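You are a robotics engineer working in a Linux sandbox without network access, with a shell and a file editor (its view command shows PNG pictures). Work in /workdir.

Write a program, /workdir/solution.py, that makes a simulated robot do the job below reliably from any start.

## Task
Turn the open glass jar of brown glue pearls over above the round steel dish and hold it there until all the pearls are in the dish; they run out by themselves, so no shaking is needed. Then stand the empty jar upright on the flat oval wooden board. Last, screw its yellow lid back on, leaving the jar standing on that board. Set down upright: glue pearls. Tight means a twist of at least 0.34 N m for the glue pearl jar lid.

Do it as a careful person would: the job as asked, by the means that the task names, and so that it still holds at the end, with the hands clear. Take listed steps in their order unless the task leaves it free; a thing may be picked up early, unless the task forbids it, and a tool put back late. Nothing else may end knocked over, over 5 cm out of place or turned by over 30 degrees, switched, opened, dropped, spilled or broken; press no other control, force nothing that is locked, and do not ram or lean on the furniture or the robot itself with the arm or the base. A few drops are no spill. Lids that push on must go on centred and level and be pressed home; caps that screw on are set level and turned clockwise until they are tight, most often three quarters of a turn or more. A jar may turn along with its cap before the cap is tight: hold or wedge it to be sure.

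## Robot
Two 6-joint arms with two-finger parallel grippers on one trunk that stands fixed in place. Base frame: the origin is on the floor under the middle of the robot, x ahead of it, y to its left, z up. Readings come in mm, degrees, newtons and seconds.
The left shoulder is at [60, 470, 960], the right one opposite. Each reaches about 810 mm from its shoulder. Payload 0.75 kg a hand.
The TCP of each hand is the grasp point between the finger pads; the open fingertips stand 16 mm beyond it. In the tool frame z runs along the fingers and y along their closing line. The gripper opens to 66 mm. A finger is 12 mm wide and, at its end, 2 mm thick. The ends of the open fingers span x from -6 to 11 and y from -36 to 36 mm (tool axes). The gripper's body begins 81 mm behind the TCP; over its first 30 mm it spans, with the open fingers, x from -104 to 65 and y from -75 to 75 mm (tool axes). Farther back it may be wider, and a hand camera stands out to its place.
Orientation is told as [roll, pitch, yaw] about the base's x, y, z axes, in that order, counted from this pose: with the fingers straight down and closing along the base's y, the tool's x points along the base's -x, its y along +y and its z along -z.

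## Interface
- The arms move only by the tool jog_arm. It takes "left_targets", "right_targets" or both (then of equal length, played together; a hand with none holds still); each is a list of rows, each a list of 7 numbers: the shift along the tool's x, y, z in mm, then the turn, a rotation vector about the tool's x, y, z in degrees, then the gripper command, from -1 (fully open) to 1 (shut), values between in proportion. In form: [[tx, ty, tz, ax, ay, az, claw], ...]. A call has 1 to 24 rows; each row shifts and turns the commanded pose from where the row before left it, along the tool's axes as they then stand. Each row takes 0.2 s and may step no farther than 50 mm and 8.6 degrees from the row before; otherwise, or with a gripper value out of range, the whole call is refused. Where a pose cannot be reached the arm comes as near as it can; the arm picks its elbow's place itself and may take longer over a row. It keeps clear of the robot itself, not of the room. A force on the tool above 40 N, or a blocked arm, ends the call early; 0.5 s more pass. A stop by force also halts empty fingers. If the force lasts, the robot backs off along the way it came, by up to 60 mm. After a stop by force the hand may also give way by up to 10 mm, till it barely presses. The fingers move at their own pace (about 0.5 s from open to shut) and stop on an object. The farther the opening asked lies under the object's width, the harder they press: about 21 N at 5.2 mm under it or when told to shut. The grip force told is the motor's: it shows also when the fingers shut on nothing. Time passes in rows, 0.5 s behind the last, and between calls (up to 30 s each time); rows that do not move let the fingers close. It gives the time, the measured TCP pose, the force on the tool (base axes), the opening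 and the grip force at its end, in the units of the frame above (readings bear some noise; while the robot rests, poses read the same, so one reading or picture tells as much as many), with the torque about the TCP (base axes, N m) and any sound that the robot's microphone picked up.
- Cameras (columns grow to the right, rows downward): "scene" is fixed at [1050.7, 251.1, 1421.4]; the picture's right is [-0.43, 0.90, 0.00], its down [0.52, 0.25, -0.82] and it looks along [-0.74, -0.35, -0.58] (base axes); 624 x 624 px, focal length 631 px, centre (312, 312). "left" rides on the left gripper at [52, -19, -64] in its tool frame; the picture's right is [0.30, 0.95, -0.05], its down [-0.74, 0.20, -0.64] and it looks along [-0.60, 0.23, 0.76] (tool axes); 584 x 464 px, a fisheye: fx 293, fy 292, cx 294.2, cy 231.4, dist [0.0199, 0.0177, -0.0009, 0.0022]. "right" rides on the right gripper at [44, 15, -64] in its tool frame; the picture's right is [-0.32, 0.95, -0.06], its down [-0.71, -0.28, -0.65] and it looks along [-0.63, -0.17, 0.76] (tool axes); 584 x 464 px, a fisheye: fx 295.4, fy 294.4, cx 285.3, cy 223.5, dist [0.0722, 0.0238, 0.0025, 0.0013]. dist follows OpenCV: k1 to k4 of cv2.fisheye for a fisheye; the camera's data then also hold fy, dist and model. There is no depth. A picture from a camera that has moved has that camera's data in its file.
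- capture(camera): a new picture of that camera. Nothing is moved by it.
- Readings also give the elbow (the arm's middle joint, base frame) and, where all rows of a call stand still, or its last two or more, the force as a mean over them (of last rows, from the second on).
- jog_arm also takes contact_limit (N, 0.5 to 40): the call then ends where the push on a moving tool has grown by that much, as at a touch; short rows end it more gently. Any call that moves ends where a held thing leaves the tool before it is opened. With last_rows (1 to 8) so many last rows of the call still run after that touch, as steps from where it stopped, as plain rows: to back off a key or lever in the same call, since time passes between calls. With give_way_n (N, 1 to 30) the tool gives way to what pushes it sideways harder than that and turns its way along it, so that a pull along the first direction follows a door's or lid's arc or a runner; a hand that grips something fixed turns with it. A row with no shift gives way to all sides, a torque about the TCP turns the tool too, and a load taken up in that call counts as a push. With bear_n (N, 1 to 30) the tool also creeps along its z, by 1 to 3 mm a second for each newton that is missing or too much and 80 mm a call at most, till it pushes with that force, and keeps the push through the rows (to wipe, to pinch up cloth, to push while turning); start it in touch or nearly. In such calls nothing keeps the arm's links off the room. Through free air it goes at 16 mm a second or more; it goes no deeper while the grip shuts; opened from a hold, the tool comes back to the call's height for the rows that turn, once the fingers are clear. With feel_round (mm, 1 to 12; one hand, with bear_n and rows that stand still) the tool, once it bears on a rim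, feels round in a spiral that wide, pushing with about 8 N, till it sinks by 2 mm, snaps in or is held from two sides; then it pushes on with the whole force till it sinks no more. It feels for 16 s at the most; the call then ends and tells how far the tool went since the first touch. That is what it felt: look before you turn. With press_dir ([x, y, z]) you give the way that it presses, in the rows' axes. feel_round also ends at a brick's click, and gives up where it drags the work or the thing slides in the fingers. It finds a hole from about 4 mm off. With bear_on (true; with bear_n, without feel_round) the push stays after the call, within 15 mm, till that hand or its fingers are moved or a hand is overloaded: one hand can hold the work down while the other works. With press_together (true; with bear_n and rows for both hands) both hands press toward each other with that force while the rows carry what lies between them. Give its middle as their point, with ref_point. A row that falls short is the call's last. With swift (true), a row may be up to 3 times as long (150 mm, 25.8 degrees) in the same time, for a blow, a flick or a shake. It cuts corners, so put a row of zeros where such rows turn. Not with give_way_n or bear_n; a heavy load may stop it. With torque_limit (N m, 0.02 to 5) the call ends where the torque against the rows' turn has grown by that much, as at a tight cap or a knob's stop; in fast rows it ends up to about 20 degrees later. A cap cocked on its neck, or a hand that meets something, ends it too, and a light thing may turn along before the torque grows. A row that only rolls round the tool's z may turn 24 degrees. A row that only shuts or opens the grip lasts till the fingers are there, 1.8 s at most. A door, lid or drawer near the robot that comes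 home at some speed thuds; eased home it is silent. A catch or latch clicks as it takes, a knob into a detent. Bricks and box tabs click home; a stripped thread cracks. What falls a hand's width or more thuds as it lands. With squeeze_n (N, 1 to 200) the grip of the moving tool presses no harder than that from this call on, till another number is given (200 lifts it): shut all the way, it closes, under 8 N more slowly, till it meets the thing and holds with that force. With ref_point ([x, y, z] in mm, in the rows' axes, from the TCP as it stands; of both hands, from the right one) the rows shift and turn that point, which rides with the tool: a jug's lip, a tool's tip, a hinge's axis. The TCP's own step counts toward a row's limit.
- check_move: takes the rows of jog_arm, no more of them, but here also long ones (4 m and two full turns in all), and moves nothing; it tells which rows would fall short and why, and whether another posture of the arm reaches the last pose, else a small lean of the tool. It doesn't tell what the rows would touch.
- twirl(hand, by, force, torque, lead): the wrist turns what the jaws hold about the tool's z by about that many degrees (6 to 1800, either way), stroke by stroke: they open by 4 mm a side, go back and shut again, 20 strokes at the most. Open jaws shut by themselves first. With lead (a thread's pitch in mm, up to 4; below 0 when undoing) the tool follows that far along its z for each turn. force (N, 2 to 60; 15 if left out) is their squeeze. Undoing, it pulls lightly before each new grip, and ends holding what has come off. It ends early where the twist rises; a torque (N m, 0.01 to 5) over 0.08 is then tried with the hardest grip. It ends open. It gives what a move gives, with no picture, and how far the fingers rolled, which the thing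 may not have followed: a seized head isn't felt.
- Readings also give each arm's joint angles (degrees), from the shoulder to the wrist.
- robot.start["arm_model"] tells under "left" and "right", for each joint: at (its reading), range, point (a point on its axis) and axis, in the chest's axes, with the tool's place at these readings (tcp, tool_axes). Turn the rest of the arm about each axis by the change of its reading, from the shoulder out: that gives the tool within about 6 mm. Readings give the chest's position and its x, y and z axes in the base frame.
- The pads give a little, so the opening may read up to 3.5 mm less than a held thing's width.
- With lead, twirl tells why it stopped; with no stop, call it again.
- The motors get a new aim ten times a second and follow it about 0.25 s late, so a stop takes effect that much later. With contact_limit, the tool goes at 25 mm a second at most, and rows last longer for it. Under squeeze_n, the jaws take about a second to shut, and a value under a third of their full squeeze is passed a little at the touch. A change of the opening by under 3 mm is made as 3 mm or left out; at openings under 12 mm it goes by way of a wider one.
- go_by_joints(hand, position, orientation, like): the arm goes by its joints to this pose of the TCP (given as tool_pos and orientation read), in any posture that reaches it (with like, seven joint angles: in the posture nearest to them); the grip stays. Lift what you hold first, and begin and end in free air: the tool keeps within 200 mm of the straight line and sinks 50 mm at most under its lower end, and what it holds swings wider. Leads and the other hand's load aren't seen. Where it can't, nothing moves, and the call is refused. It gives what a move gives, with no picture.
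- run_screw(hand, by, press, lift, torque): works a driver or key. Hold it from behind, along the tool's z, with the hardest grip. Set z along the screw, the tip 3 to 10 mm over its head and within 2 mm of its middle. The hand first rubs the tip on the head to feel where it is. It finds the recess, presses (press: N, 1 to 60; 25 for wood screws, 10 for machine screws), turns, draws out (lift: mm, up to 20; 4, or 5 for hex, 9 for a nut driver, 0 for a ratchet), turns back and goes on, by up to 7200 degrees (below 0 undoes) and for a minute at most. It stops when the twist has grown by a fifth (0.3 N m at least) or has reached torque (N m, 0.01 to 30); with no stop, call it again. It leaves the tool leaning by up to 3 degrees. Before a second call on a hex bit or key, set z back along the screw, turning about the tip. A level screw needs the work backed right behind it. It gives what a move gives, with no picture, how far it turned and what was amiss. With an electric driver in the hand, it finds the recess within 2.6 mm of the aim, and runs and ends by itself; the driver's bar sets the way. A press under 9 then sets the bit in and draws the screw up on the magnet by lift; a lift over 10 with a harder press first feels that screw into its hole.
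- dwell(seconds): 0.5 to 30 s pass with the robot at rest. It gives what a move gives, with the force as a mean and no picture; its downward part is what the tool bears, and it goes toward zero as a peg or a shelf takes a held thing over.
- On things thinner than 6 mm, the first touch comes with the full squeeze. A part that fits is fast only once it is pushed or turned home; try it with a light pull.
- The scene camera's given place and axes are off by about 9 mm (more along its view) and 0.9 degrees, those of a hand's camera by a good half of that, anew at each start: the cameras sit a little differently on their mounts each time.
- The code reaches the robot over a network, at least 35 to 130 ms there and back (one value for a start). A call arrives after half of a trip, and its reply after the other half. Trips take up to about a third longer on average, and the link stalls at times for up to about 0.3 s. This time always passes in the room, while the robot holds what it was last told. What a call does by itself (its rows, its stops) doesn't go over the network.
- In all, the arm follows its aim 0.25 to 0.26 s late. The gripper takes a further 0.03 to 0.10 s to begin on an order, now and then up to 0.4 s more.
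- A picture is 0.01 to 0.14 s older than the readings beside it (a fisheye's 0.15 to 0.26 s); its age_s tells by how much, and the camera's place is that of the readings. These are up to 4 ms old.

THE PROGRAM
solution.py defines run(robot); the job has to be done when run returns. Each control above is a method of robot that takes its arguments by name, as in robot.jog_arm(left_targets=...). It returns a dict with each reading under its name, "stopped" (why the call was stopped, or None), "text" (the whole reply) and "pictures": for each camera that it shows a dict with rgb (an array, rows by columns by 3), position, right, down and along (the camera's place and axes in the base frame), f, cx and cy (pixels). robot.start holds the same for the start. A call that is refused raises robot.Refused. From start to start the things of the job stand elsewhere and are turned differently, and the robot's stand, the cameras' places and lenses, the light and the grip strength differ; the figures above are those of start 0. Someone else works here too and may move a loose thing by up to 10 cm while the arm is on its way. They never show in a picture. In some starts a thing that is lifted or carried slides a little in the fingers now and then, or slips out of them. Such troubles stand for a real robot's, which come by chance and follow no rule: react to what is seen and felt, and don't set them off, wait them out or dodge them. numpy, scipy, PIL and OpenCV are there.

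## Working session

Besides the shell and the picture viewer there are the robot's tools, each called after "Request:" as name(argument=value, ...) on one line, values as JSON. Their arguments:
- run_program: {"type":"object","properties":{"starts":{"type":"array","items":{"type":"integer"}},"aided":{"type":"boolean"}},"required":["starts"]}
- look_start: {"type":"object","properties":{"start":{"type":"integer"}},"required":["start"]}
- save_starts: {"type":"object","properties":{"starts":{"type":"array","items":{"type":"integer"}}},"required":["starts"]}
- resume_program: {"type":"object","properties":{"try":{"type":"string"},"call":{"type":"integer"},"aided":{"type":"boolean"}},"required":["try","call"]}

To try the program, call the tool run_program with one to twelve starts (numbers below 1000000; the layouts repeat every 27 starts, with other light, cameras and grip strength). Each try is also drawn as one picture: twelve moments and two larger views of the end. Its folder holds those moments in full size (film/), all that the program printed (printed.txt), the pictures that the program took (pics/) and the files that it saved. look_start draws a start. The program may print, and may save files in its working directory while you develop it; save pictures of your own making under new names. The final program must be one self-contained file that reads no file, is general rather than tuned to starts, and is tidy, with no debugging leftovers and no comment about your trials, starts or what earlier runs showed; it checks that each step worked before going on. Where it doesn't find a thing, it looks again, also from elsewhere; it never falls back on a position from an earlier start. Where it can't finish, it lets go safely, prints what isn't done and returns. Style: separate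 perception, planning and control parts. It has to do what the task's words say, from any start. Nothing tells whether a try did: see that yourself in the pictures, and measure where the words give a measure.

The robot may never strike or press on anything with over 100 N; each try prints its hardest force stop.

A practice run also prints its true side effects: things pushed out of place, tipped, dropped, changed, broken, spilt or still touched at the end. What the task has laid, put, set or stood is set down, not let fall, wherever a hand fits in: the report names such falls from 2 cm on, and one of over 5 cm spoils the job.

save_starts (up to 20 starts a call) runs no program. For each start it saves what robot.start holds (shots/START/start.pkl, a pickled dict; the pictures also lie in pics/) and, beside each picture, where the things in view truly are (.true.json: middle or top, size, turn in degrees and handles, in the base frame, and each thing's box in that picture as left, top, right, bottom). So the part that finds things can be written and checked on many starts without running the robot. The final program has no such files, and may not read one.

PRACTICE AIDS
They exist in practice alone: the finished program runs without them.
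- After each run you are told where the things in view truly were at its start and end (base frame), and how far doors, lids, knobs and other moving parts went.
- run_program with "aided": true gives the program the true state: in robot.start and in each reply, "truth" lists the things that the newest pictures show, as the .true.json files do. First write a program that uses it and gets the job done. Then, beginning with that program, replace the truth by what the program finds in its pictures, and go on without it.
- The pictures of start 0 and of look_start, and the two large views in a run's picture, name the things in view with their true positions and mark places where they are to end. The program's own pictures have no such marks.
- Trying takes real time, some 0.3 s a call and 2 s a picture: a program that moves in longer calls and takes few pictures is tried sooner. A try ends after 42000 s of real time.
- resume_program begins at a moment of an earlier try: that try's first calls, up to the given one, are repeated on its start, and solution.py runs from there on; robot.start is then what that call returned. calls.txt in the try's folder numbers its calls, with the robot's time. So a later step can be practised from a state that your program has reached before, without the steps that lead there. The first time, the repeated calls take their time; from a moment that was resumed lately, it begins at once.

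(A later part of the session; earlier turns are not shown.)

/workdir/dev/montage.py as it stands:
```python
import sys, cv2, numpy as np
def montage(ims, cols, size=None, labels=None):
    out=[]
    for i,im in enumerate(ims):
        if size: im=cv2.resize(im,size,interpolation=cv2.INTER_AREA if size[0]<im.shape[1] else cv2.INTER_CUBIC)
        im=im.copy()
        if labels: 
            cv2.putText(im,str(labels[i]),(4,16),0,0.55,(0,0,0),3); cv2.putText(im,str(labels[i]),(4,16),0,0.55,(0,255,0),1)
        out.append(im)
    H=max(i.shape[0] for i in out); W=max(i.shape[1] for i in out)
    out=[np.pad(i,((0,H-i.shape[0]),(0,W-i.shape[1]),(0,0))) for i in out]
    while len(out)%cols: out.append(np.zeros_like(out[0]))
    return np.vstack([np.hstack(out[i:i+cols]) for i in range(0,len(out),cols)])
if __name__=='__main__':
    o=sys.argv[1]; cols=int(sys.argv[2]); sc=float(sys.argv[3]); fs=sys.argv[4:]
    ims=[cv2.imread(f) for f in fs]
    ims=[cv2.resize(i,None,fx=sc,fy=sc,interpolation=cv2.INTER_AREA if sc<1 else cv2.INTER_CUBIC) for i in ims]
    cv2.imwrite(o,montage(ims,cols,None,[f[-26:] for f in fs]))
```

```bash
cd /workdir/dev; cat src/e_planning.py src/f_control.py
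```

```text
# ======================================================================================
# Planning
# ======================================================================================

CLUTTER_HEIGHT = 22.0      # what else may lie anywhere on the bench
NECK_HEIGHT = 93.0         # where the jar is gripped; its body is too wide for the fingers
SHOULDER_HEIGHT = 80.0     # the middle of open fingers that rest on the jar's shoulder
LID_SEAT = 89.0            # the height of the lid's foot on the jar
NECK_GRIP = (3, 0, 6)      # where in the tool's frame the neck's axis is held
HOLD_GRIP = (3, 0, 8)      # where the shoulder's
LID_GRIP = (3, 0, 4)       # and where the middle of the lid's top

LOAD_BALLS = {
    "jar": np.vstack([np.c_[30 * compass(10) + 6 * UP, [6] * 10], [(0, 0, 45, 36)],
                      np.c_[24 * compass(10) + 94 * UP, [4] * 10]]),
    "lid": np.c_[23 * compass(10) + 7.5 * UP, [7.5] * 10]}


def holding(place, height, attitude, grip):
    """The tool's pose that puts its grip point this high over a place."""
    return pose(place[:3, 3] + np.multiply.outer(height, UP)) @ attitude @ inv(pose(grip))


def backed(tool, back, up=0.0):
    """A side-on tool, drawn back on the level and raised."""
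    return pose(UP * up - back * unit(tool[..., :3, 2] * [1, 1, 0])) @ tool


def drawn_off(tool):
    """A tool drawn off what is between its fingers: upward if it is steep, else backward."""
    return np.where(tilt(tool)[..., None, None] > 135, raised(tool, 40), backed(tool, 60, 10))


def levelled(attitude, held):
    """The attitude near this one in which a held thing is upright."""
    return pose(rotation=turn_onto((attitude @ held)[:3, 2], UP)) @ attitude


def peeping(tool):
    """From a pose that holds the lid on the jar, one from which the ring shows past the lid."""
    lean = 180 - tilt(tool)[..., None]
    back = np.interp(lean, (0, 20), (20, 0)) * unit(tool[..., :3, 0] * [1, 1, 0])
    return pose(np.interp(lean, (0, 40), (45, 30)) * UP - back) @ tool


def ball_gap(some, others):
    apart = norm(some[..., :, None, :3] - others[..., None, :, :3], axis=-1)
    return (apart - some[..., :, None, 3] - others[..., None, :, 3]).min(axis=(-2, -1))


def cramp(gap, wanted):
    """The cost of a gap that is narrower than wanted."""
    return np.maximum(wanted - gap, 0) ** 2 / 4


def cheapest(costs, what):
    if not np.min(costs) < 300:
        raise Trouble(f"no way found to {what}")
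    return np.argmin(costs)


@dataclass
class Capping:
    """How one hand holds the jar while the other turns the lid from one yaw to another."""
    hold: np.ndarray
    pitch: float
    first_yaw: float
    last_yaw: float


class Planner:
    """Chooses poses and paths that keep within the joints' ranges and clear of the room."""

    def __init__(self, survey, arms):
        self.survey, self.arms = survey, arms

    def room_gap(self, balls, touching=None):
        """The least gap between balls and the bench, the platform, the dish and the jar."""
        x, y, z, radius = np.moveaxis(balls, -1, 0)
        blocks = [(x - PLATFORM_FRONT, z - PLATFORM_TOP)]
        for shape, width, height in ((DISH, DISH.radii[0], DISH.high), (JAR, JAR_RADIUS, 104)):
            if self.survey.knows(shape) and shape is not touching:
                foot = self.survey.place(shape)[:3, 3]
                blocks.append((np.hypot(x - foot[0], y - foot[1]) - width, z - foot[2] - height))
        gaps = [np.where((beside > 0) & (above > 0), np.hypot(beside, above), np.maximum(beside, above))
                for beside, above in blocks]
        return np.min(np.min([z - self.survey.bench - CLUTTER_HEIGHT, *gaps], axis=0) - radius, axis=-1)

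    def gap(self, arm, joints, touching=None, loaded=True):
        """The least gap between an arm at these joint angles and all else."""
        balls = arm.chain.balls(joints)
        if arm.load and loaded:
            load = carried(arm.chain.tool(joints) @ arm.held, LOAD_BALLS[arm.load.name])
            balls = np.concatenate([balls, load], axis=-2)
        other = next(other for other in self.arms.values() if other is not arm)
        return np.minimum(self.room_gap(balls, touching), ball_gap(balls, other.chain.balls(other.joints)))

    def route(self, arm, goal):
        """Joint angles that lead to a pose of the tool, rising on the way if need be."""
        routes, costs = [], []
        ends = arm.chain.joints(np.array([arm.place, goal]))
        wanted = np.minimum(self.gap(arm, ends) - 1, 30)
        for rise, fall in itertools.product((0, 40, 90, 160), repeat=2):
            up = arm.chain.joints(line(arm.place, raised(arm.place, rise)))
            down = arm.chain.joints(line(goal, raised(goal, fall))[::-1])
            count = 2 + int(np.max(np.abs(down[0] - up[-1]) / [3, 3, 3, 6, 6, 6]))
            joints = np.vstack([up[:-1], np.linspace(up[-1], down[0], count), down[1:], ends[1:]])
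            tools = arm.chain.tool(joints)
            least = np.min([np.full(len(tools), 30), wanted[0] + 0.3 * distance(tools, arm.place),
                            wanted[1] + 0.3 * distance(tools, goal)], axis=0)
            lowest, highest = np.minimum(arm.chain.LOWEST, ends.min(axis=0)), np.maximum(arm.chain.HIGHEST, ends.max(axis=0))
            beyond = np.max(np.maximum(lowest - joints, joints - highest)) > 1
            routes.append(joints)
            costs.append(np.inf if beyond else cramp(self.gap(arm, joints), least).max() + (rise + fall) / 100)
        return routes[cheapest(costs, "move the " + arm.hand + " hand")]

    def lookout(self, arm, index=0, target=None):
        """A pose out of the way, with the bench or a target in sight between the fingers."""
        x, y = ((310, 270), (400, 170), (300, 380), (270, 150))[index]
        position = np.array([x, arm.chain.side * y, self.survey.bench + 260])
        target = (520, arm.chain.side * 200, 0) if target is None else target[:3, 3]
        yaw = bearing(target - position) - bearing(FINGERS_DOWN @ -arm.mount[:3, 3])
        return pose(position) @ facing(yaw, 90)

    def take_jar(self, arm):
        """The pose in which a hand, camera up, grips the jar's neck."""
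        jar = self.survey.place(JAR)
        inward, pitch = combinations(np.arange(15, 91, 5), np.arange(20, 39, 3))
        grips = holding(jar, NECK_HEIGHT, facing(arm.chain.heading(jar, inward), pitch, 180), NECK_GRIP)
        joints = arm.chain.joints(np.stack([backed(grips, 70, 90), backed(grips, 45), grips], axis=1))
        costs = (arm.chain.strain(joints) + cramp(self.gap(arm, joints, JAR).min(axis=1), 0)
                 + pitch / 2 + np.abs(inward - 35) / 20)
        return grips[cheapest(costs, "grip the jar")]

    def pour(self, arm, final_tilt):
        """The tool's poses that turn the held jar over with its mouth low above the dish."""
        dish, held = self.survey.place(DISH), arm.held
        upright = tilt(held) - 90
        rolls = np.arange(0, 181, 4)
        pitches = np.interp(rolls, (0, 90, 130, 180), (upright, 10, 6, 180 - final_tilt - upright))
        inward = np.arange(15, 91, 5)[:, None]
        attitudes = facing(arm.chain.heading(dish, inward), pitches, 180 + arm.chain.side * rolls)
        mouths = dish[:3, 3] - 12 * (attitudes @ held)[..., :3, 2] * [1, 1, 0]
        paths = pose(mouths - apply(attitudes @ held, UP * JAR_HEIGHT)) @ attitudes
        heights = np.arange(70, 200, 3)
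        trials = raised(paths[..., None, :, :], heights)
        margins = np.interp(rolls, (0, 90), (28, 16))[:, None]
        clear = ((self.room_gap(carried(trials, HAND_BALLS)) > 8)
                 & (self.room_gap(carried(trials @ held, LOAD_BALLS["jar"])) > margins))
        needed = maximum_filter(heights[clear.argmax(axis=-1)], (1, 3))
        paths = raised(paths, uniform_filter1d(needed * 1.0, 3))
        joints = arm.chain.joints(paths)
        costs = (arm.chain.strain(joints) + cramp(self.gap(arm, joints).min(axis=1), 4)
                 + needed[:, rolls > 100].mean(axis=1) / 3 + np.abs(inward[:, 0] - 35) / 20)
        return paths[cheapest(costs, "turn the jar over above the dish")]

    def stand(self, arm, place):
        """The tool's pose that stands its load upright at a place."""
        level = levelled(facing(0, 0, 180) if arm.load is JAR else facing(0, 90), arm.held)
        inward = np.arange(15, 91, 5) if arm.load is JAR else np.arange(-60, 61, 10)
        tools = holding(place, 0, spin("z", arm.chain.heading(place, inward)) @ level, arm.held[:3, 3])
        joints = arm.chain.joints(np.stack([raised(tools, 50), tools, drawn_off(tools)], axis=1))
        turning = Rotation.from_matrix((inv(arm.place) @ tools)[:, :3, :3]).magnitude()
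        costs = (arm.chain.strain(joints) + np.degrees(turning) / 10
                 + cramp(self.gap(arm, joints[:, 0 if arm.load is LID else 1], loaded=False), 5))
        return tools[cheapest(costs, "set the " + arm.load.name + " down")]

    def spot_on_board(self, capper):
        """The middle of the board, or a little nearer if the lid's hand has far to reach."""
        board = self.survey.place(BOARD)
        toward = (capper.chain.shoulder - board[:3, 3]) * [1, 1, 0]
        local = unit(toward @ board[:3, :3] * [20, 5, 0]) * [20, 5, 0]
        return pose(apply(board, local * np.clip((norm(toward) - 560) / 80, 0, 1) + UP * BOARD_HEIGHT))

    def capping(self, holder, capper, pitches=range(50, 91, 5)):
        """The two hands' attitudes on the jar.

        The turning fingers stay in front of and behind the jar as the holder sees it, so that
        they never meet the holding fingers.
        """
        jar = self.survey.place(JAR)
        inward, dip, pitch, quarter, stroke = combinations(
            np.arange(10, 76, 5), (0, 3), pitches, (-90, 90), range(4))
        first, last = np.array([(35, -35), (35, -5), (20, -20), (5, -35)])[stroke].T
        heading = holder.chain.heading(jar, inward)
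        attitudes = facing(heading, dip)
        holds = holding(jar, SHOULDER_HEIGHT, attitudes, HOLD_GRIP)
        yaws = np.linspace(heading + quarter + first, heading + quarter + last, 3, axis=1)
        turns = holding(jar, LID_SEAT + LID.high, facing(yaws, pitch[:, None]), LID_GRIP)
        ways_in = np.stack([backed(holds, 60, 15), holds], axis=1)
        ways_round = np.concatenate([peeping(turns[:, :1]), turns], axis=1)
        apart = ball_gap(carried(turns, HAND_BALLS), carried(holds[:, None], BODY_BALLS)).min(axis=1)
        costs = (holder.chain.strain(holder.chain.joints(ways_in))
                 + capper.chain.strain(capper.chain.joints(ways_round))
                 + cramp(self.room_gap(carried(ways_in, HAND_BALLS), JAR).min(axis=1), 6)
                 + cramp(apart, 15) + (90 - pitch) / 3 + dip / 3 + (70 - first + last) / 6
                 + np.abs(inward - 30) / 20)
        best = cheapest(costs, "reach the jar with both hands")
        return Capping(attitudes[best], pitch[best], yaws[best, 0], yaws[best, -1])

    def take_lid(self, arm, pitch):
        """The pose in which a hand with this pitch grips the lid."""
        lid = self.survey.place(LID)
        inward = np.arange(-60, 61, 10)
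        grips = holding(lid, LID.high, facing(arm.chain.heading(lid, inward), pitch), LID_GRIP)
        joints = arm.chain.joints(np.stack([raised(grips, 100), grips], axis=1))
        costs = (arm.chain.strain(joints) + np.abs(inward) / 20
                 + cramp(self.room_gap(carried(grips, HAND_BALLS[HAND_BALLS[:, 2] < -40])), 15))
        return grips[cheapest(costs, "grip the lid")]


# ======================================================================================
# Control
# ======================================================================================

class Arm:
    """Moves one arm. Poses are true ones: the survey tells how far the readings are off."""
    PLAY = np.array([0.17, 1.05, 0.4, 0.15, 0.2, 0.15])  # how far friction holds each joint back

    def __init__(self, robot, hand, survey, arms):
        self.robot, self.hand, self.survey, self.arms = robot, hand, survey, arms
        self.chain = Chain(hand)
        self.read(robot.start)
        self.aim = self.chain.tool(self.joints_read)
        self.drag = np.zeros(6)
        self.free_lag = np.zeros(6)
        self.claw = -1.0
        self.mount = None             # the camera's pose in the tool's frame
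        self.load = self.held = None  # the shape in the hand, and its pose in the tool's frame

    def read(self, reply):
        angles = Rotation.from_euler("xyz", reply[self.hand + "_orientation"], degrees=True)
        self.joints_read = self.chain.joints(pose(reply[self.hand + "_tool_pos"], angles.as_matrix() @ FINGERS_DOWN))
        self.opening = reply[self.hand + "_opening"]
        self.torque = np.array(reply[self.hand + "_torque"])

    @property
    def joints(self):
        return self.joints_read + self.survey.errors(self.hand)

    @property
    def place(self):
        return self.chain.tool(self.joints)

    @property
    def lag(self):
        return self.chain.joints(self.aim) - self.joints_read

    def send(self, aims, **options):
        """Command these poses one after the other; tell why the arm stopped early, if it did."""
        for first in range(0, len(aims), 24):
            poses = [self.aim, *aims[first:first + 24]]
            rows = [[*step_between(a, b).tolist(), self.claw] for a, b in zip(poses, poses[1:])]
            try:
                reply = self.robot.jog_arm(**{self.hand + "_targets": rows}, **options)
            except self.robot.Refused as refusal:
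                raise Trouble(str(refusal)) from refusal
            self.aim = poses[-1]
            for arm in self.arms.values():
                arm.read(reply)
            if reply["stopped"]:
                self.aim, self.drag = self.chain.tool(self.joints_read), np.zeros(6)
                self.free_lag = np.zeros(6)
                return reply["stopped"]
        return None

    def play(self, aims, **options):
        stopped = self.send(aims, **options)
        if stopped:
            raise Trouble(stopped)

    def follow(self, path):
        """Go along these joint angles, commanding ahead of each joint by its play."""
        joints, command, aims = self.joints, self.joints_read + self.lag, [self.aim]
        for following in path:
            drag = np.clip(self.drag + (following - joints) / 0.08, -1, 1)
            command = command + following - joints + self.PLAY * (drag - self.drag)
            joints, self.drag = following, drag
            aims.extend(line(aims[-1], self.chain.tool(command), 45, 8))
        self.play(aims[1:])

    def move(self, goal, stride=15.0):
        """Go straight to a pose, by this much in each row."""
        path = self.chain.joints(line(self.place, goal, stride))
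        if np.abs(np.diff([self.joints, *path], axis=0)).max() > 45 or path[:, 2].min() < 25:
            raise Trouble(f"the {self.hand} arm can't go straight there")
        self.follow(path)

    def settle(self, goal, stride=10.0, tolerance=1.2):
        """Go to a pose in free air and make up for the soft joints; tell how far off it ends."""
        self.move(goal, stride)
        owed = 0.0
        for _ in range(8):
            before = self.place
            if distance(before, goal) < tolerance or owed > 7:
                break
            self.move(goal, stride)
            owed += max(distance(before, goal) - distance(before, self.place), -owed)
        self.free_lag = self.lag - self.PLAY * self.drag
        return distance(self.place, goal)

    def sink(self, goal, depth):
        """Aim this much lower, staying in line with a goal; tell how far the hand fell short."""
        before = self.place
        drift = step_between(before, raised(goal, (before - goal)[2, 3]))
        self.move(raised(before @ nudge(0.6 * drift / max(1, norm(drift) / 2)), -depth))
        return depth - (before - self.place)[2, 3]

    def lower(self, goal, firmness):
        """Sink to a goal's height till the hand is this many mm behind; tell the height left."""
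        owed = 0.0
        while owed < firmness and (self.place - goal)[2, 3] > 0.5:
            owed = max(owed + self.sink(goal, 2.5), 0)
        return (self.place - goal)[2, 3]

    def relax(self, press=0.0):
        """Take the strain out of the arm, but for aiming this much lower than it is."""
        self.drag = np.zeros(6)
        self.play(line(self.aim, raised(self.chain.tool(self.joints_read + self.free_lag), -press)))

    def shut(self, squeeze=200):
        self.claw = 1.0
        self.play([self.aim] * 3, squeeze_n=squeeze)

    def open(self):
        self.claw, self.load = -1.0, None
        self.play([self.aim] * 2)

    def wait(self, seconds):
        reply = self.robot.dwell(seconds=seconds)
        for arm in self.arms.values():
            arm.read(reply)

    def seat(self):
        """Bear down and feel round till what the hand holds sinks into its seat."""
        if not self.send([self.aim] * 4, bear_n=8, feel_round=5, press_dir=(-self.place[2, :3]).tolist()):
            # Bearing leaves the aim at an unknown depth; a stop at a touch sets it anew.
            self.send(line(self.aim, raised(self.aim, -4), 1), contact_limit=0.5)

    def twist(self):
        """The torque against a clockwise turn about the vertical, from the last joint alone."""
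        axis = self.chain.tool(self.joints_read)[:3, 2]
        return self.torque @ axis / axis[2]
```

```bash
cd /workdir/dev; cat src/g_task.py; cat rec.py; cat x/resume.py x/press.py
```

```text
# ======================================================================================
# The job
# ======================================================================================

GRIP_WIDTHS = {"jar": (50.0, 58.0), "lid": (56.5, 62.5)}
HOLD_WIDTH = 62.0    # at a smaller opening the holding fingers touch the lid
MOST_SLIDE = 4.0     # a thing that hangs this much too low in the fingers is gripped anew
POURING_TILT = 163.0
TIGHT = 0.6          # N m as read: the twist asked for, the joint's friction and a margin


class Job:
    """Does the steps of the job, each time the first whose result doesn't hold yet."""

    def __init__(self, robot):
        self.survey, self.arms = Survey(), {}
        for hand in HANDS:
            self.arms[hand] = Arm(robot, hand, self.survey, self.arms)
        self.eyes = Eyes(robot, self.survey, self.arms)
        self.planner = Planner(self.survey, self.arms)
        self.pourer, self.capper = self.arms.values()  # the pourer later holds the jar
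        self.capping = None
        self.origins = {}
        self.regrips_left = {"jar": 2, "lid": 3}
        self.pours = 0
        self.emptied = self.jar_held = self.lid_on = self.tight = self.checked = False

    def missing(self):
        in_hand = [arm.load for arm in self.arms.values()]
        shapes = (BOARD, CAPPED) if self.lid_on else (BOARD, JAR, LID) if self.emptied else THINGS
        return [shape for shape in shapes if not self.survey.knows(shape) and shape not in in_hand]

    def jar_on_board(self):
        survey = self.survey
        return (survey.knows(JAR) and survey.knows(BOARD)
                and BOARD.covers(inv(survey.place(BOARD)) @ survey.place(JAR), 28))

    def next_step(self):
        if self.missing():
            return self.find_things
        if not self.emptied:
            return self.pour if self.pourer.load else self.take_jar
        if not self.lid_on and not self.jar_on_board():
            return self.stand_jar if self.pourer.load else self.take_jar
        if self.tight:
            return None if self.checked else self.check_result
        if not self.jar_held:
            return self.hold_jar
        if not self.lid_on:
            return self.set_lid if self.capper.load else self.take_lid
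        return self.screw

    def undone(self):
        results = {"pearls in the dish": self.emptied,
                   "jar on the board": self.emptied and self.jar_on_board(),
                   "lid screwed tight": self.tight, "last check": self.checked}
        return [name for name, done in results.items() if not done]

    # Moves that several steps share

    def travel(self, arm, goal):
        arm.follow(self.planner.route(arm, goal))

    def require(self, shape, *cameras):
        if not self.eyes.see(shape, *cameras):
            self.survey.forget(shape)
            raise Trouble(f"the {shape.name} isn't seen where it was")

    def close_in(self, arm, shape, plan, stages):
        """Bring a hand to its planned pose on a thing by stages, looking again at each."""
        for _ in range(4):
            planned_for, goal = self.survey.place(shape), plan()
            self.travel(arm, stages[0](goal))
            self.require(shape, arm.hand)
            for stage in (*stages[1:], np.array, np.array):
                shift = (self.survey.place(shape) - planned_for)[:3, 3]
                if norm(shift) > 20:
                    break
                arm.settle(stage(pose(shift) @ goal), tolerance=1.2 if stage is np.array else 2.5)
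                seen = self.eyes.see(shape, arm.hand)
                shift = (self.survey.place(shape) - planned_for)[:3, 3]
                if seen and distance(arm.place, pose(shift) @ goal) < 1.8:
                    return
            else:
                if distance(arm.place, pose(shift) @ goal) < 4:
                    return
            arm.move(stages[0](goal))
        raise Trouble(f"the {arm.hand} hand didn't get to the {shape.name}")

    def bring_over(self, arm, shape, plan):
        """Carry a load to its planned pose above a thing, till that is seen to be still there."""
        self.require(shape, "scene")
        for _ in range(4):
            planned_for = self.survey.place(shape)
            self.travel(arm, plan())
            self.check_load(arm)
            self.require(shape, *CAMERAS)
            if distance(planned_for, self.survey.place(shape)) < 15:
                return
        raise Trouble(f"the {shape.name} doesn't stay in place")

    def in_grip(self, arm, shape):
        least, most = GRIP_WIDTHS[shape.name]
        return least < arm.opening < most

    def check_load(self, arm):
        if not self.in_grip(arm, arm.load):
            raise Trouble(f"the {arm.load.name} isn't in the grip")
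        return self.eyes.see_load(arm)

    def pick_up(self, arm, shape):
        arm.shut()
        origin = self.origins[shape.name] = self.survey.place(shape)
        arm.load, arm.held = shape, inv(arm.place) @ origin
        self.survey.forget(shape)
        self.check_load(arm)
        arm.move(raised(arm.place, 45), 8)
        self.check_load(arm)
        self.renew_poor_grip(arm)

    def renew_poor_grip(self, arm):
        """Put a load back to be taken anew if it has slid far; tell whether it had."""
        name = arm.load.name
        grip, height = (NECK_GRIP, NECK_HEIGHT) if arm.load is JAR else (LID_GRIP, LID.high)
        if apply(inv(arm.held), grip)[2] - height < MOST_SLIDE or not self.regrips_left[name]:
            return False
        print(f"The {name} has slid in the fingers; gripping it anew.")
        self.regrips_left[name] -= 1
        self.put_back(arm)
        return True

    def put_back(self, arm):
        origin = self.origins[arm.load.name]
        self.travel(arm, raised(self.planner.stand(arm, origin), 35))
        self.set_down(arm, origin)

    def set_down(self, arm, place):
        """Lower a load onto a place till it is borne, let go and draw back."""
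        shape = arm.load
        arm.settle(raised(self.planner.stand(arm, place), 12), tolerance=2)
        self.check_load(arm)
        goal = self.planner.stand(arm, place)
        arm.move(raised(goal, 3), 4)
        if arm.lower(raised(goal, -15), 7) < 1:
            raise Trouble("nothing bears the " + shape.name)
        arm.relax(1)
        self.survey.put(shape, arm.place @ arm.held, self.eyes.footing(shape, place) or 0, 5)
        self.let_go(arm)
        self.require(shape, arm.hand)

    def let_go(self, arm):
        """Open a hand and draw it off whatever is between its fingers."""
        arm.open()
        arm.move(drawn_off(arm.place), 8)

    def release_jar(self):
        self.jar_held = False
        self.pourer.relax()
        self.let_go(self.pourer)

    def free_arms(self):
        return [arm for arm in (self.capper, self.pourer)
                if not arm.load and not (arm is self.pourer and self.jar_held)]

    def recover(self):
        """After a trouble, get the hands that don't hold anything well out of the way."""
        if self.pourer.opening < HOLD_WIDTH:
            self.jar_held = False
        for arm in (self.capper, self.pourer):
            if arm.load and self.in_grip(arm, arm.load):
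                arm.move(raised(arm.place, 20), 8)
            elif arm.load or arm in self.free_arms():
                self.let_go(arm)
        for arm in self.free_arms():
            self.travel(arm, self.planner.lookout(arm))

    # The steps

    def find_things(self):
        views = [self.eyes.look(hand) for hand in HANDS]
        for index in range(4):
            for arm in self.free_arms():
                self.travel(arm, self.planner.lookout(arm, index))
            views += [self.eyes.look(camera) for camera in CAMERAS]
            if all([self.eyes.discover(views, shape) for shape in self.missing()]):
                break
        else:
            raise Trouble("not found: " + ", ".join(shape.name for shape in self.missing()))
        if not self.origins:
            lid_left = self.survey.place(LID)[1, 3] > self.survey.place(JAR)[1, 3]
            self.capper, self.pourer = map(self.arms.get, HANDS if lid_left else HANDS[::-1])

    def take_jar(self):
        arm = self.pourer
        if self.jar_held:
            self.release_jar()
        self.travel(self.capper, self.planner.lookout(self.capper, target=self.survey.place(BOARD)))
        self.close_in(arm, JAR, lambda: self.planner.take_jar(arm),
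                      [lambda grip: backed(grip, 70, 90), lambda grip: backed(grip, 40, 10)])
        self.pick_up(arm, JAR)

    def pour(self):
        arm = self.pourer
        self.bring_over(arm, DISH, lambda: self.planner.pour(arm, POURING_TILT)[0])
        if self.renew_poor_grip(arm):
            return
        path = self.planner.pour(arm, POURING_TILT)
        arm.settle(path[0], tolerance=3)
        arm.follow(arm.chain.joints(path[:18]))
        self.check_load(arm)
        arm.settle(path[17], tolerance=3)
        slow = [p for a, b in zip(path[17:], path[18:]) for p in line(a, b, 20, 2.4)]
        arm.follow(arm.chain.joints(np.array(slow)))
        arm.wait(6)
        self.check_load(arm)
        arm.follow(arm.chain.joints(raised(path[::-1], 15)))
        self.emptied, self.pours = True, self.pours + 1
        self.check_load(arm)

    def stand_jar(self):
        arm = self.pourer

        def spot():
            return self.planner.spot_on_board(self.capper)

        self.bring_over(arm, BOARD, lambda: raised(self.planner.stand(arm, spot()), 35))
        view = self.check_load(arm)
        if view and pearls_show(view, arm.place @ arm.held) and self.pours < 3:
            self.emptied = False
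            raise Trouble("pearls are left in the jar")
        self.set_down(arm, spot())

    def hold_pose(self, above):
        return holding(self.survey.place(JAR), SHOULDER_HEIGHT + above, self.capping.hold, HOLD_GRIP)

    def hold_jar(self):
        def plan():
            self.capping = self.planner.capping(self.pourer, self.capper)
            return self.hold_pose(8)

        self.close_in(self.pourer, CAPPED if self.lid_on else JAR, plan,
                      [lambda hold: backed(hold, 70, 5), lambda hold: backed(hold, 35, 2)])
        self.clamp()

    def clamp(self):
        """Rest the open fingers on the jar's shoulder, below the lid's seat, and shut them."""
        arm = self.pourer
        for firmness in (10, 14, 18):
            arm.lower(self.hold_pose(-3), firmness)
            arm.shut(15)
            if arm.opening >= HOLD_WIDTH:
                self.jar_held = True
                return
            arm.open()
            arm.relax()
            arm.settle(self.hold_pose(8))
        self.jar_held = False
        raise Trouble("the jar isn't held by its shoulder")

    def take_lid(self):
        arm = self.capper
        self.close_in(arm, LID, lambda: self.planner.take_lid(arm, self.capping.pitch),
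                      [lambda grip: raised(grip, 100), lambda grip: raised(grip, 25)])
        self.pick_up(arm, LID)

    def set_lid(self):
        arm = self.capper

        def goal(height):
            attitude = levelled(facing(self.capping.first_yaw, self.capping.pitch), arm.held)
            return holding(self.survey.place(JAR), height, attitude, arm.held[:3, 3])

        self.bring_over(arm, JAR, lambda: peeping(goal(LID_SEAT)))
        arm.settle(goal(JAR_HEIGHT + 8), tolerance=2)
        self.check_load(arm)
        if self.renew_poor_grip(arm):
            return
        arm.settle(goal(JAR_HEIGHT + 3), 4, 0.8)
        if arm.lower(goal(LID_SEAT - 3), 7) > 5:
            arm.seat()
        self.check_load(arm)
        lid = inv(self.survey.place(JAR)) @ arm.place @ arm.held
        print("seated", lid[:3, 3], tilt(lid))
        if lid[2, 3] > LID_SEAT + 5 or tilt(lid) > 6:
            raise Trouble("the lid doesn't sit on the jar's neck")
        arm.load, self.lid_on = None, True

    def turning_pose(self, yaws):
        return holding(self.survey.place(JAR), CAPPED.high, facing(yaws, self.capping.pitch), LID_GRIP)

    def stroke(self):
        """Turn the gripped lid clockwise till it is tight or the stroke ends; tell how far."""
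        arm, axis = self.capper, pose(self.survey.place(JAR)[:3, 3])
        if not self.in_grip(arm, LID):
            raise Trouble("the lid isn't in the grip")
        for turned in np.arange(10, self.capping.first_yaw - self.capping.last_yaw + 1, 10):
            arm.follow(arm.chain.joints(axis @ spin("z", [-5, -10]) @ inv(axis) @ arm.place))
            if arm.twist() > TIGHT:
                return turned, self.pourer.opening >= HOLD_WIDTH
        return turned, False

    def screw(self):
        arm, first_yaw = self.capper, self.capping.first_yaw
        if not self.in_grip(arm, LID):
            self.close_in(arm, CAPPED, lambda: self.turning_pose(first_yaw), [peeping])
            arm.shut()
        times_tight = 0
        for _ in range(20):
            turned, tight = self.stroke()
            times_tight = times_tight + 1 if tight else 0
            arm.open()
            if times_tight == 2:
                self.tight = True
                return
            if self.pourer.opening < HOLD_WIDTH:
                self.pourer.open()
                self.pourer.relax()
                self.clamp()
            arm.follow(arm.chain.joints(self.turning_pose(np.linspace(first_yaw - turned, first_yaw, 12))))
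            self.survey.loosen(JAR, 2)
            self.eyes.see(CAPPED, arm.hand)
            arm.settle(self.turning_pose(first_yaw), tolerance=1.5)
            arm.shut()
        raise Trouble("the lid doesn't get tight")

    def check_result(self):
        if self.jar_held:
            self.let_go(self.capper)
            self.release_jar()
        for arm in self.free_arms():
            self.travel(arm, self.planner.lookout(arm, target=self.survey.place(JAR)))
        self.survey.loosen(JAR, 3)
        self.require(CAPPED, *CAMERAS)
        self.checked = True

    def give_up(self):
        """The moves that leave the hands empty and clear."""
        for arm in (self.capper, self.pourer):
            if arm.load and self.in_grip(arm, arm.load):
                yield lambda: self.put_back(arm)
        if self.jar_held:
            yield self.release_jar
        yield self.recover


def attempt(action):
    """Run an action; tell whether it went without trouble."""
    try:
        action()
        return True
    except Trouble as trouble:
        print("Trouble:", trouble)
        return False


def run(robot):
    job, troubles = Job(robot), 0
    while job.next_step() and troubles < 8:
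        if not attempt(job.next_step()):
            troubles += 1
            attempt(job.recover)
    if job.undone():
        for action in job.give_up():
            attempt(action)
        print("Not done:", ", ".join(job.undone()))


# ---- development recorder ----
import pickle as _pk, functools as _ft
np.set_printoptions(precision=1,suppress=True,linewidth=220)
_N={'glue pearl jar':'jar','screw dish':'dish','oval beech plaque':'board','glue pearl jar lid':'lid'}
_G=dict(truth={},views=[],ev=[])
class _Rec:
    def __init__(s, robot):
        s.r=robot; s.start=robot.start; s.Refused=robot.Refused; s.log=[('start',{},robot.start)]; s.note(robot.start)
    def note(s,o): _G['truth'].update({_N.get(t['name'],t['name']):t for t in o.get('truth',[])})
    def __getattr__(s, n):
        f=getattr(s.r,n)
        def g(**k):
            try: o=f(**k)
            except s.r.Refused as e:
                print('REFUSED',n,e); raise
            s.log.append((n,k,o)); s.note(o)
            if o.get('stopped'): _p('STOP',o['stopped'][:230],{a:b for a,b in o.items() if 'went' in a})
            for l in o.get('text','').split('\n'):
                if 'sound' in l or 'heard' in l or 'thud' in l: _p('SOUND',l[:150])
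            return o
        return g
_F=open('dbg.txt','w')
def _p(*a): _print(f"[{len(_G['r'].log)-1}]",*a,file=_F,flush=True)
_print=print
def print(*a): _p('PRINT',*a); _print(*a)
def _tr(*names): return ' '.join(f"{n}{[int(x) for x in t['centre']]}y{t['yaw']:.0f}t{t['tilt']}" for n,t in _G['truth'].items() if n in names)
def _wrap(cls,name,after=None,before=None):
    f=getattr(cls,name)
    @_ft.wraps(f)
    def g(*a,**k):
        if before: before(*a,**k)
        r=f(*a,**k)
        if after: after(r,*a,**k)
        return r
    setattr(cls,name,g)
def _look(v,e,camera,*a,**k): v.cam=camera; v.call=len(_G['r'].log)-1; v.idx=len(_G['views']); _G['views'].append(v)
_wrap(Eyes,'look',_look)
def _learn(ok,S,v,sh,f):
    W=v.place@f.seen; t=_G['truth'].get(sh.name); P=S.place(sh)[:3,3]
    _G['ev'].append((v.idx,'learn',[k for k,x in globals().items() if x is sh][0],f.seen,ok))
    _p(f"  {v.cam[0]}#{v.idx} {sh.name} {'ok' if ok else 'REJ'} v{f.in_view:.2f} s{f.support:.2f} q{quality(v,sh,f):.2f} top",apply(W,UP*sh.high)-UP*sh.high,'n',np.degrees(W[:2,2]),'->',P,'err',P-[*t['centre'][:2],t['foot_top_z'][0]] if t else '')
_wrap(Survey,'learn',_learn)
def _track(f,v,sh,*a,**k): _G['fit']=(f,sh)
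_wrap_g=track
def track(*a,**k):
    f=_wrap_g(*a,**k); _track(f,*a); return f
def _sight(ok,e,v,sh):
    f,sh=_G['fit']
    if not ok:
        _p(f'  {v.cam[0]}#{v.idx} {sh.name} NOT SEEN v{f.in_view:.2f} s{f.support:.2f}'); _G['ev'].append((v.idx,'miss',[k for k,x in globals().items() if x is sh][0],inv(v.place)@e.survey.place(sh),False))
_wrap(Eyes,'confirm',_sight)
_wrap(Eyes,'discover',lambda ok,e,v,sh,*a:_p('discover',sh.name,ok,len(a),_tr(sh.name)))
_wrap(Planner,'capping',lambda c,*a,**k:_p('capping pitch',c.pitch,'stroke',round(c.first_yaw-c.last_yaw)))
def _load(ok,e,arm):
    v=_G['views'][-1]; ok=bool(ok); sh,H=arm.load,arm.held; W=arm.place@H; _G['ev'].append((v.idx,'load',[k for k,x in globals().items() if x is sh][0],inv(v.place)@W,ok))
    _p(f"  {v.cam[0]}#{v.idx} load {sh.name} {'ok' if ok else 'NOT SEEN'} w{arm.opening} slid{apply(inv(H),NECK_GRIP if sh is JAR else LID_GRIP)[2]-(NECK_HEIGHT if sh is JAR else 14.5):.1f}",apply(H,UP*(94 if sh is JAR else 14.5)),f'pitch {tilt(H)-90:.1f} roll {np.degrees(H[1,2]):.1f} tilt {tilt(W):.1f}',_tr(sh.name))
_wrap(Eyes,'see_load',_load)
def _st(tag):
    def f(r,arm,*a,**k):
        R=[x[2] for x in _G['r'].log if 't' in x[2]][-1]
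        _p(f"{tag} {arm.hand[0]} t{R['t']:.0f}",'' if r is None else round(float(r),2),arm.place[:3,3],'F',np.round(R[arm.hand+'_force']).astype(int),'w',[x.opening for x in arm.arms.values()],_tr('jar','lid'))
    return f
for _n in('settle','shut','open','relax','seat','twist','lower'): _wrap(Arm,_n,_st(_n))
for _n in('find_things','take_jar','pour','stand_jar','take_lid','hold_jar','set_lid','screw','recover','put_back','check_result'): _wrap(Job,_n,None,lambda *a,_n=_n,**k:_p('=====',_n))
_run=run
def run(robot):
    r=_G['r']=_Rec(robot)
    try: _run(r)
    except Exception as e:
        import traceback; _p(traceback.format_exc()); print('CRASH',repr(e)[:200])
    finally:
        _pk.dump([(n,k,{a:b for a,b in o.items() if a!='pictures'}) for n,k,o in r.log],open('log.pkl','wb'))
        _pk.dump(([(v.cam,v.call,{a:b for a,b in v.picture.items() if a!='rgb'},v.place,cv2.imencode('.png',np.minimum(v.depth,60000).astype(np.uint16))[1]) for v in _G['views']],_G['ev']),open('views.pkl','wb'))

_init=Job.__init__
def _i(s,r): _init(s,r); s.emptied=r.start['t']>0
Job.__init__=_i

_init=Job.__init__
def _i(s,r): _init(s,r); s.emptied=r.start['t']>0
Job.__init__=_i
def clamp(self):
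    arm=self.pourer
    arm.lower(self.hold_pose(-8), 5)
    for k in range(5):
        arm.sink(self.hold_pose(0),5); R=_G['r'].log[-1][2]
        _p('press',k,arm.place[:3,3],'dip',round(tilt(arm.place)-90,1),'lag',np.round(arm.lag*100).astype(int),'F',R[arm.hand+'_force'],arm.opening,_tr('jar','board'))
        self.eyes.see(JAR,arm.hand)
    arm.shut(); self.jar_held=True; self.eyes.see(JAR,arm.hand,'scene')
Job.clamp=clamp
def set_lid(self):
    arm = self.capper
    def goal(height):
        attitude = levelled(facing(self.capping.first_yaw, self.capping.pitch), arm.held)
        return holding(self.survey.place(JAR), height, attitude, arm.held[:3, 3])
    def pic():
        v=self.eyes.look(self.pourer.hand); T=_G['truth']
        _G['ev']+=[(v.idx,'prior','LID',inv(v.place)@arm.place@arm.held,dict(T['lid'])),(v.idx,'prior','JAR',inv(v.place)@self.survey.place(JAR),dict(T['jar']))]
        _p('pic',v.idx,(arm.place@arm.held-self.survey.place(JAR))[:3,3],_G['r'].log[-2][2].get(arm.hand+'_force'),_tr('jar','lid'))
    self.bring_over(arm, JAR, lambda: peeping(goal(LID_SEAT))); pic()
    arm.settle(goal(JAR_HEIGHT + 12), tolerance=2); pic()
    self.check_load(arm)
    for d in ((0,0,7),(3,0,6),(0,3,5),(-3,0,4),(0,-3,4),(0,0,3)):
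        arm.settle(pose(d)@goal(JAR_HEIGHT), 4, 1); pic()
    for h in (0,-3,-6,-12):
        r=arm.lower(goal(JAR_HEIGHT+h),4); pic()
        if r>1: break
    if arm.lower(goal(LID_SEAT - 3), 1) > 5:
        arm.seat(); pic()
    self.check_load(arm)
    arm.load, self.lid_on = None, True
Job.set_lid=set_lid
```

```bash
cd /workdir/dev; cat lib.py; cat t27.py; cat vw.py; ls ../runs | tail -20; ls /workdir
```

```text
import glob
from geo import json,pickle,sys,load,loadlog,captures,allthings,short,draw,toolR,IDX
from montage import montage
for f in sorted(glob.glob('/workdir/dev/src/*.py')): exec(compile(open(f).read(),f,'exec'))
SH={'jar':JAR,'lid':LID,'dish':DISH,'board':BOARD}
def tpose(o): return pose([*o['centre'][:2],o['foot_top_z'][0]],turn(UP*o['yaw']))
def toolT(r,h): return pose(r[h+'_tool_pos'],toolR(r[h+'_orientation']))
def overlay(view,items,sc=1,crop=None):
    im=cv2.resize(view.picture['rgb'][...,::-1],None,fx=sc,fy=sc,interpolation=cv2.INTER_CUBIC)
    for shape,seen in items:
        _,px,n,_=view.trace(shape,seen)
        for u in px:
            if np.abs(u).max()<5000: cv2.circle(im,tuple(np.round(((u+.5)*sc-.5)*16).astype(int).tolist()),14,(255,0,0),-1,cv2.LINE_AA,4)
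    if crop:
        c=np.clip((px.mean(0)*sc).astype(int),0,im.shape[1::-1]); im=np.pad(im,((crop,crop),(crop,crop),(0,0)))[c[1]:c[1]+2*crop,c[0]:c[0]+2*crop]
    return im
def loadviews(run):
    d=glob.glob(f'/workdir/runs/{run}*')[0] if '_' not in run else f'/workdir/runs/{run.replace("_","_start")}'
    V,ev=pickle.load(open(d+'/views.pkl','rb')); files=sorted(f for f in glob.glob(d+'/pics/*.png') if '/000_' not in f); out=[]
    assert len(files)==len(V),(len(files),len(V))
    class Lazy:
        def __len__(s): return len(V)
        def __getitem__(s,i):
            cam,call,p,place,op=V[i]; v=View(dict(p,rgb=cv2.imread(files[i])[...,::-1])); v.place=place; v.depth=cv2.imdecode(op,-1).astype(np.float32); v.cam=cam; v.call=call; v.ev=[e for e in ev if e[0]==i]; return v
    return Lazy(),ev
from lib import *
np.set_printoptions(precision=1,suppress=True,linewidth=220)
ims=[];lab=[]
for run in ['022_0','027_5','028_7','029_14']:
    V,ev=loadviews(run); ids=sorted({e[0] for e in ev if e[1]=='prior'})
        v=V[i]; e={x[2]:x for x in v.ev}
        fj=track(v,JAR_FROM_BELOW,v.place@e['JAR'][3]) if k==0 else refine(v,JAR_FROM_BELOW,v.place@j0,1)
        if k==0: j0=fj.seen
        fl=track(v,LID_FROM_BELOW,v.place@e['LID'][3],8); fl=refine(v,LID_FROM_BELOW,v.place@fl.seen,8)
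        J=v.place@fj.seen; J0=v.place@j0; Ld=v.place@fl.seen
        tj,tl=e['JAR'][4],e['LID'][4]; true=np.subtract(tl['centre'],tj['centre'])+[0,0,49-7.5]
        rel=apply(Ld,UP*7.5)-apply(J,UP*82)+UP*74.5; rel0=apply(Ld,UP*7.5)-apply(J0,UP*82)+UP*74.5
        print(run,i,f'ring v{fj.in_view:.2f} s{fj.support:.2f} lid v{fl.in_view:.2f} s{fl.support:.2f}','true',true,tl['tilt'],'err',rel-true,'err0',rel0-true,'n',np.degrees(Ld[:2,2]),np.degrees(J[:2,2]))
        if k in(1,6,len(ids)-1): ims.append(overlay(v,[(JAR_FROM_BELOW,fj.seen),(LID_FROM_BELOW,fl.seen)],1.3,190)); lab.append(f'{run} {i}')
cv2.imwrite('../tmp/m.jpg',montage(ims,4,None,lab))
from lib import *
# cols scale run:idx,idx
ims=[];lab=[]; sc=float(sys.argv[2])
for a in sys.argv[3:]:
    run,ix=a.split(':'); V,_=loadviews(run)
    for t in ix.split(','):
      for j in (range(int(t.split('-')[0]),int(t.split('-')[1])+1) if '-' in t else [int(t)]):
        v=V[j]; im=overlay(v,[(globals()[e[2]],e[3]) for e in v.ev],1); cs,_=cv2.findContours(np.uint8(v.depth>5000),cv2.RETR_LIST,cv2.CHAIN_APPROX_SIMPLE); cv2.drawContours(im,cs,-1,(0,160,0),1)
        if v.cam=='scene': im=cv2.resize(im,(584,584))[60:524]
        ims.append(cv2.resize(im,None,fx=sc,fy=sc,interpolation=cv2.INTER_AREA)); lab.append(f'{run} {v.cam[0]}#{j}')
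cv2.imwrite('../tmp/m.jpg',montage(ims,int(sys.argv[1]),None,lab))
018_start1
019_start1
020_start0
020_start14
020_start2
020_start26
020_start5
020_start7
021_start0
021_start14
021_start5
021_start7
022_start0
023_start5
024_start5
025_start7
026_start14
027_start5
028_start7
029_start14
dev
pics
runs
shots
solution.py
start0
tmp
```

```bash
cd /workdir/dev; python3 t27.py
```

```text
022_0 31 ring v1.00 s0.91 lid v0.92 s0.86 true [  0.    2.  121.5] 1 err [-1.  -0.9 -1. ] err0 [-1.  -0.9 -1. ] n [-2.6 -1.6] [-0.8 -0.9]
022_0 32 ring v1.00 s0.93 lid v0.92 s0.88 true [  2.    0.  110.5] 1 err [-0.7 -0.1 -1. ] err0 [-0.7 -0.  -1. ] n [-2.3 -2.4] [-1.  -1.1]
022_0 34 ring v1.00 s0.93 lid v0.92 s0.83 true [  1.   -1.  104.5] 1 err [-0.7 -0.7 -0.3] err0 [-0.6 -0.7 -0.3] n [-2.6 -1.8] [-1.1 -1.2]
022_0 35 ring v1.00 s0.94 lid v0.92 s0.80 true [  5.    0.  103.5] 1 err [-1.8 -0.1 -0.4] err0 [-1.7 -0.1 -0.3] n [-1.8 -2. ] [-1.  -1.2]
022_0 36 ring v1.00 s0.94 lid v0.90 s0.82 true [  1.    2.  100.5] 1 err [-0.5 -0.6  1.3] err0 [-0.4 -0.6  1.3] n [-2.5 -1.7] [-1.1 -1.1]
022_0 37 ring v1.00 s0.91 lid v0.92 s0.82 true [ -2.    0.  102.5] 1 err [-0.1 -0.7 -0.5] err0 [ 0.1 -0.7 -0.4] n [-2.3 -1.7] [-1.2 -1.1]
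022_0 38 ring v1.00 s0.93 lid v0.90 s0.78 true [  2.   -2.  102.5] 1 err [-0.5 -0.5 -0.8] err0 [-0.4 -0.5 -0.8] n [-2.  -2.3] [-1.1 -1.3]
022_0 39 ring v1.00 s0.89 lid v0.90 s0.82 true [ 0.  -1.  96.5] 1 err [ 0.   0.1 -0.2] err0 [ 0.   0.1 -0.3] n [-1.  -1.8] [-0.9 -1.4]
022_0 40 ring v1.00 s0.87 lid v0.90 s0.82 true [ 0.  -1.  96.5] 1 err [ 0.   0.2 -0.2] err0 [ 0.1  0.2 -0.1] n [-0.6 -1.3] [-1.  -1.2]
022_0 41 ring v1.00 s0.87 lid v0.88 s0.78 true [ 1.   0.  94.5] 1 err [ -0.8  -0.3 -13.7] err0 [ -0.8  -0.3 -13.7] n [-1.8 -1.8] [-0.8 -1.2]
022_0 42 ring v1.00 s0.81 lid v0.86 s0.82 true [ 1.   0.  92.5] 1 err [ -0.4  -0.1 -12. ] err0 [ -0.4  -0.1 -12. ] n [-2.8 -2.9] [-0.8 -1.3]
022_0 43 ring v1.00 s0.79 lid v0.86 s0.69 true [ 1.   0.  89.5] 0 err [-0.5  0.8 -8.8] err0 [ 0.2  1.  -8.5] n [-1.8 -3.9] [-1. -1.]
027_5 25 ring v1.00 s0.97 lid v0.92 s0.91 true [ 16.   13.  132.5] 2 err [ 0.1 -0.1 -0.2] err0 [ 0.1 -0.1 -0.2] n [ 0.  -3.4] [ 0.4 -0.5]
027_5 26 ring v1.00 s1.00 lid v0.92 s0.92 true [  1.    0.  108.5] 2 err [ 0.6 -0.6  0.1] err0 [ 0.7 -0.6 -0. ] n [-1.2 -2.6] [-0.1 -0.7]
027_5 28 ring v1.00 s1.00 lid v0.90 s0.94 true [  1.   -1.  105.5] 2 err [-0.4  0.   0.2] err0 [-0.2  0.   0.2] n [-1.1 -2. ] [-0.2 -0.7]
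027_5 29 ring v1.00 s1.00 lid v0.92 s0.92 true [  3.    0.  105.5] 1 err [ 0.7 -0.8 -0.4] err0 [ 0.8 -0.8 -0.5] n [-1.1 -2. ] [-0.  -0.7]
027_5 30 ring v1.00 s1.00 lid v0.90 s0.91 true [  0.    3.  103.5] 2 err [ 0.1 -0.4 -0.9] err0 [ 0.2 -0.4 -1. ] n [-1.3 -2.9] [-0.2 -0.7]
027_5 31 ring v1.00 s1.00 lid v0.90 s0.94 true [ -1.    0.  103.5] 2 err [-0.7 -0.8 -0.4] err0 [-0.5 -0.8 -0.5] n [-1.4 -2.3] [-0.3 -0.7]
027_5 32 ring v1.00 s0.99 lid v0.92 s0.91 true [  1.   -3.  102.5] 1 err [-0.8  0.1 -0.4] err0 [-0.7  0.1 -0.5] n [-0.9 -2.2] [-0.2 -0.7]
027_5 33 ring v1.00 s1.00 lid v0.90 s0.89 true [  1.    0.  101.5] 2 err [-0.4 -0.3 -0.4] err0 [-0.3 -0.2 -0.4] n [-1.  -2.3] [-0.1 -0.7]
027_5 34 ring v1.00 s0.97 lid v0.90 s0.88 true [ 1.   0.  98.5] 2 err [-0.8 -0.9  0.1] err0 [-0.6 -0.9 -0. ] n [-0.8 -2.2] [-0.1 -0.7]
027_5 35 ring v1.00 s0.99 lid v0.90 s0.92 true [ 1.  -1.  96.5] 2 err [-0.5 -0.1 -0.4] err0 [-0.3 -0.2 -0.5] n [-0.6 -2.3] [-0.2 -0.6]
027_5 36 ring v1.00 s0.82 lid v0.90 s0.86 true [ 0.  -1.  89.5] 0 err [-0.1  0.3 -0.3] err0 [ 0.1  0.2 -0.1] n [ 0.1 -0.4] [ 0.2 -0.4]
027_5 37 ring v1.00 s0.86 lid v0.90 s0.86 true [ 0.  -1.  89.5] 0 err [-0.1  0.6 -0.1] err0 [0.  0.5 0.2] n [0.2 0.1] [ 0.3 -0.3]
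028_7 27 ring v1.00 s0.83 lid v0.90 s0.88 true [ -4.    0.  120.5] 0 err [ 0.2  0.3 -0.1] err0 [ 0.2  0.3 -0.1] n [-0.7  0.6] [-0.1  0.2]
028_7 28 ring v1.00 s0.80 lid v0.90 s0.83 true [  1.   -1.  112.5] 0 err [-1.   0.8 -0.6] err0 [-1.   0.7 -0.6] n [-1.2  1.5] [-0.2  0.3]
028_7 30 ring v1.00 s0.86 lid v0.90 s0.88 true [ -1.    1.  108.5] 1 err [-0.2 -0.3 -2.9] err0 [-0.1 -0.4 -3.1] n [-1.1  1.5] [-0.5  0.7]
028_7 31 ring v1.00 s0.82 lid v0.90 s0.85 true [  3.    0.  105.5] 0 err [-0.1 -0.3  0.1] err0 [-0.  -0.3 -0. ] n [-1.6  1.3] [-0.4  0.5]
028_7 32 ring v1.00 s0.82 lid v0.90 s0.88 true [ -1.    4.  104.5] 1 err [ 0.4  0.1 -0.5] err0 [ 0.4  0.1 -0.6] n [-1.3  1.1] [-0.4  0.5]
028_7 33 ring v1.00 s0.82 lid v0.90 s0.85 true [ -3.    0.  104.5] 1 err [ 0.   0.4 -0.7] err0 [ 0.1  0.3 -0.9] n [-1.3  1.1] [-0.6  0.5]
028_7 34 ring v1.00 s0.80 lid v0.90 s0.86 true [  0.   -3.  103.5] 1 err [0.6 1.3 0.2] err0 [0.6 1.3 0.1] n [-1.6  1.2] [-0.3  0.4]
028_7 35 ring v1.00 s0.77 lid v0.90 s0.89 true [ -1.    0.  102.5] 0 err [ 0.3  0.2 -0.1] err0 [ 0.3  0.2 -0.2] n [-1.2  1.1] [-0.3  0.4]
028_7 36 ring v1.00 s0.76 lid v0.90 s0.86 true [ 0.   1.  98.5] 1 err [-0.3 -0.   0.3] err0 [-0.3 -0.1  0.2] n [-1.2  0.9] [-0.3  0.4]
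028_7 37 ring v1.00 s0.73 lid v0.90 s0.83 true [ 0.   0.  96.5] 1 err [-0.3  0.4 -0.5] err0 [-0.2  0.4 -0.6] n [-1.1  0.7] [-0.3  0.3]
028_7 38 ring v1.00 s0.73 lid v0.90 s0.86 true [ 0.   0.  93.5] 1 err [0.1 0.1 0.4] err0 [0.1 0.2 0.4] n [-1.8  0.3] [-0.1  0.1]
028_7 39 ring v1.00 s0.58 lid v0.90 s0.82 true [ 0.   0.  89.5] 0 err [-0.   0.1 -0.2] err0 [-0.   0.2 -0.2] n [-0.   0.2] [-0.3  0.3]
029_14 57 ring v1.00 s0.58 lid v0.78 s0.54 true [-18.   -4.  134.5] 1 err [-0.  -0.4  0.3] err0 [-0.  -0.4  0.3] n [ 2. -1.] [0.7 2. ]
029_14 58 ring v1.00 s0.51 lid v0.90 s0.66 true [  0.    2.  106.5] 2 err [-0.8 -1.5  1.1] err0 [-0.8 -1.5  0.8] n [ 1.5 -1.3] [0.5 1.5]
029_14 60 ring v1.00 s0.54 lid v0.90 s0.75 true [ -1.    0.  103.5] 6 err [ 0.  -0.9  1.3] err0 [-0.1 -0.9  1.1] n [-4.5 -5.1] [0.8 1.5]
029_14 61 ring v1.00 s0.51 lid v0.90 s0.75 true [  2.   -1.  103.5] 5 err [-0.5 -1.   0.8] err0 [-0.6 -0.9  0.7] n [-4.7 -5. ] [0.4 1.6]
029_14 62 ring v1.00 s0.49 lid v0.92 s0.74 true [ -1.    3.  102.5] 5 err [-0.4 -1.3  0.1] err0 [-0.3 -1.3 -0.1] n [-4.9 -5. ] [-0.2  1.2]
029_14 63 ring v1.00 s0.51 lid v0.90 s0.71 true [ -4.   -1.  101.5] 6 err [-0.1 -0.2  0.4] err0 [-0.1 -0.1  0.4] n [-4.8 -5. ] [0.5 1.6]
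029_14 64 ring v1.00 s0.45 lid v0.90 s0.75 true [ -2.   -4.  100.5] 5 err [ 0.  -0.5  1. ] err0 [ 0.1 -0.3  1.3] n [-4.4 -4.9] [1.3 1.4]
029_14 65 ring v1.00 s0.48 lid v0.90 s0.71 true [-2.  -1.  99.5] 5 err [ 0.  -0.2  0.4] err0 [-0.1 -0.1  0.4] n [-4.  -5.3] [0.5 1.6]
029_14 66 ring v1.00 s0.44 lid v0.90 s0.75 true [-2.  -1.  96.5] 5 err [-0.1 -0.6  0.7] err0 [-0.1 -0.6  0.5] n [-4.  -4.5] [0.2 1.4]
029_14 67 ring v1.00 s0.49 lid v0.92 s0.71 true [-1.   0.  96.5] 5 err [ 0.5 -0.8  0.4] err0 [ 0.5 -0.8  0.1] n [-4.4 -5.1] [-0.2  1.1]
029_14 68 ring v1.00 s0.35 lid v0.79 s0.53 true [ 0.   0.  89.5] 1 err [ -0.   -9.7 -11. ] err0 [ -0.1 -10.  -11.6] n [-3.3 -1. ] [0.5 0.3]
```

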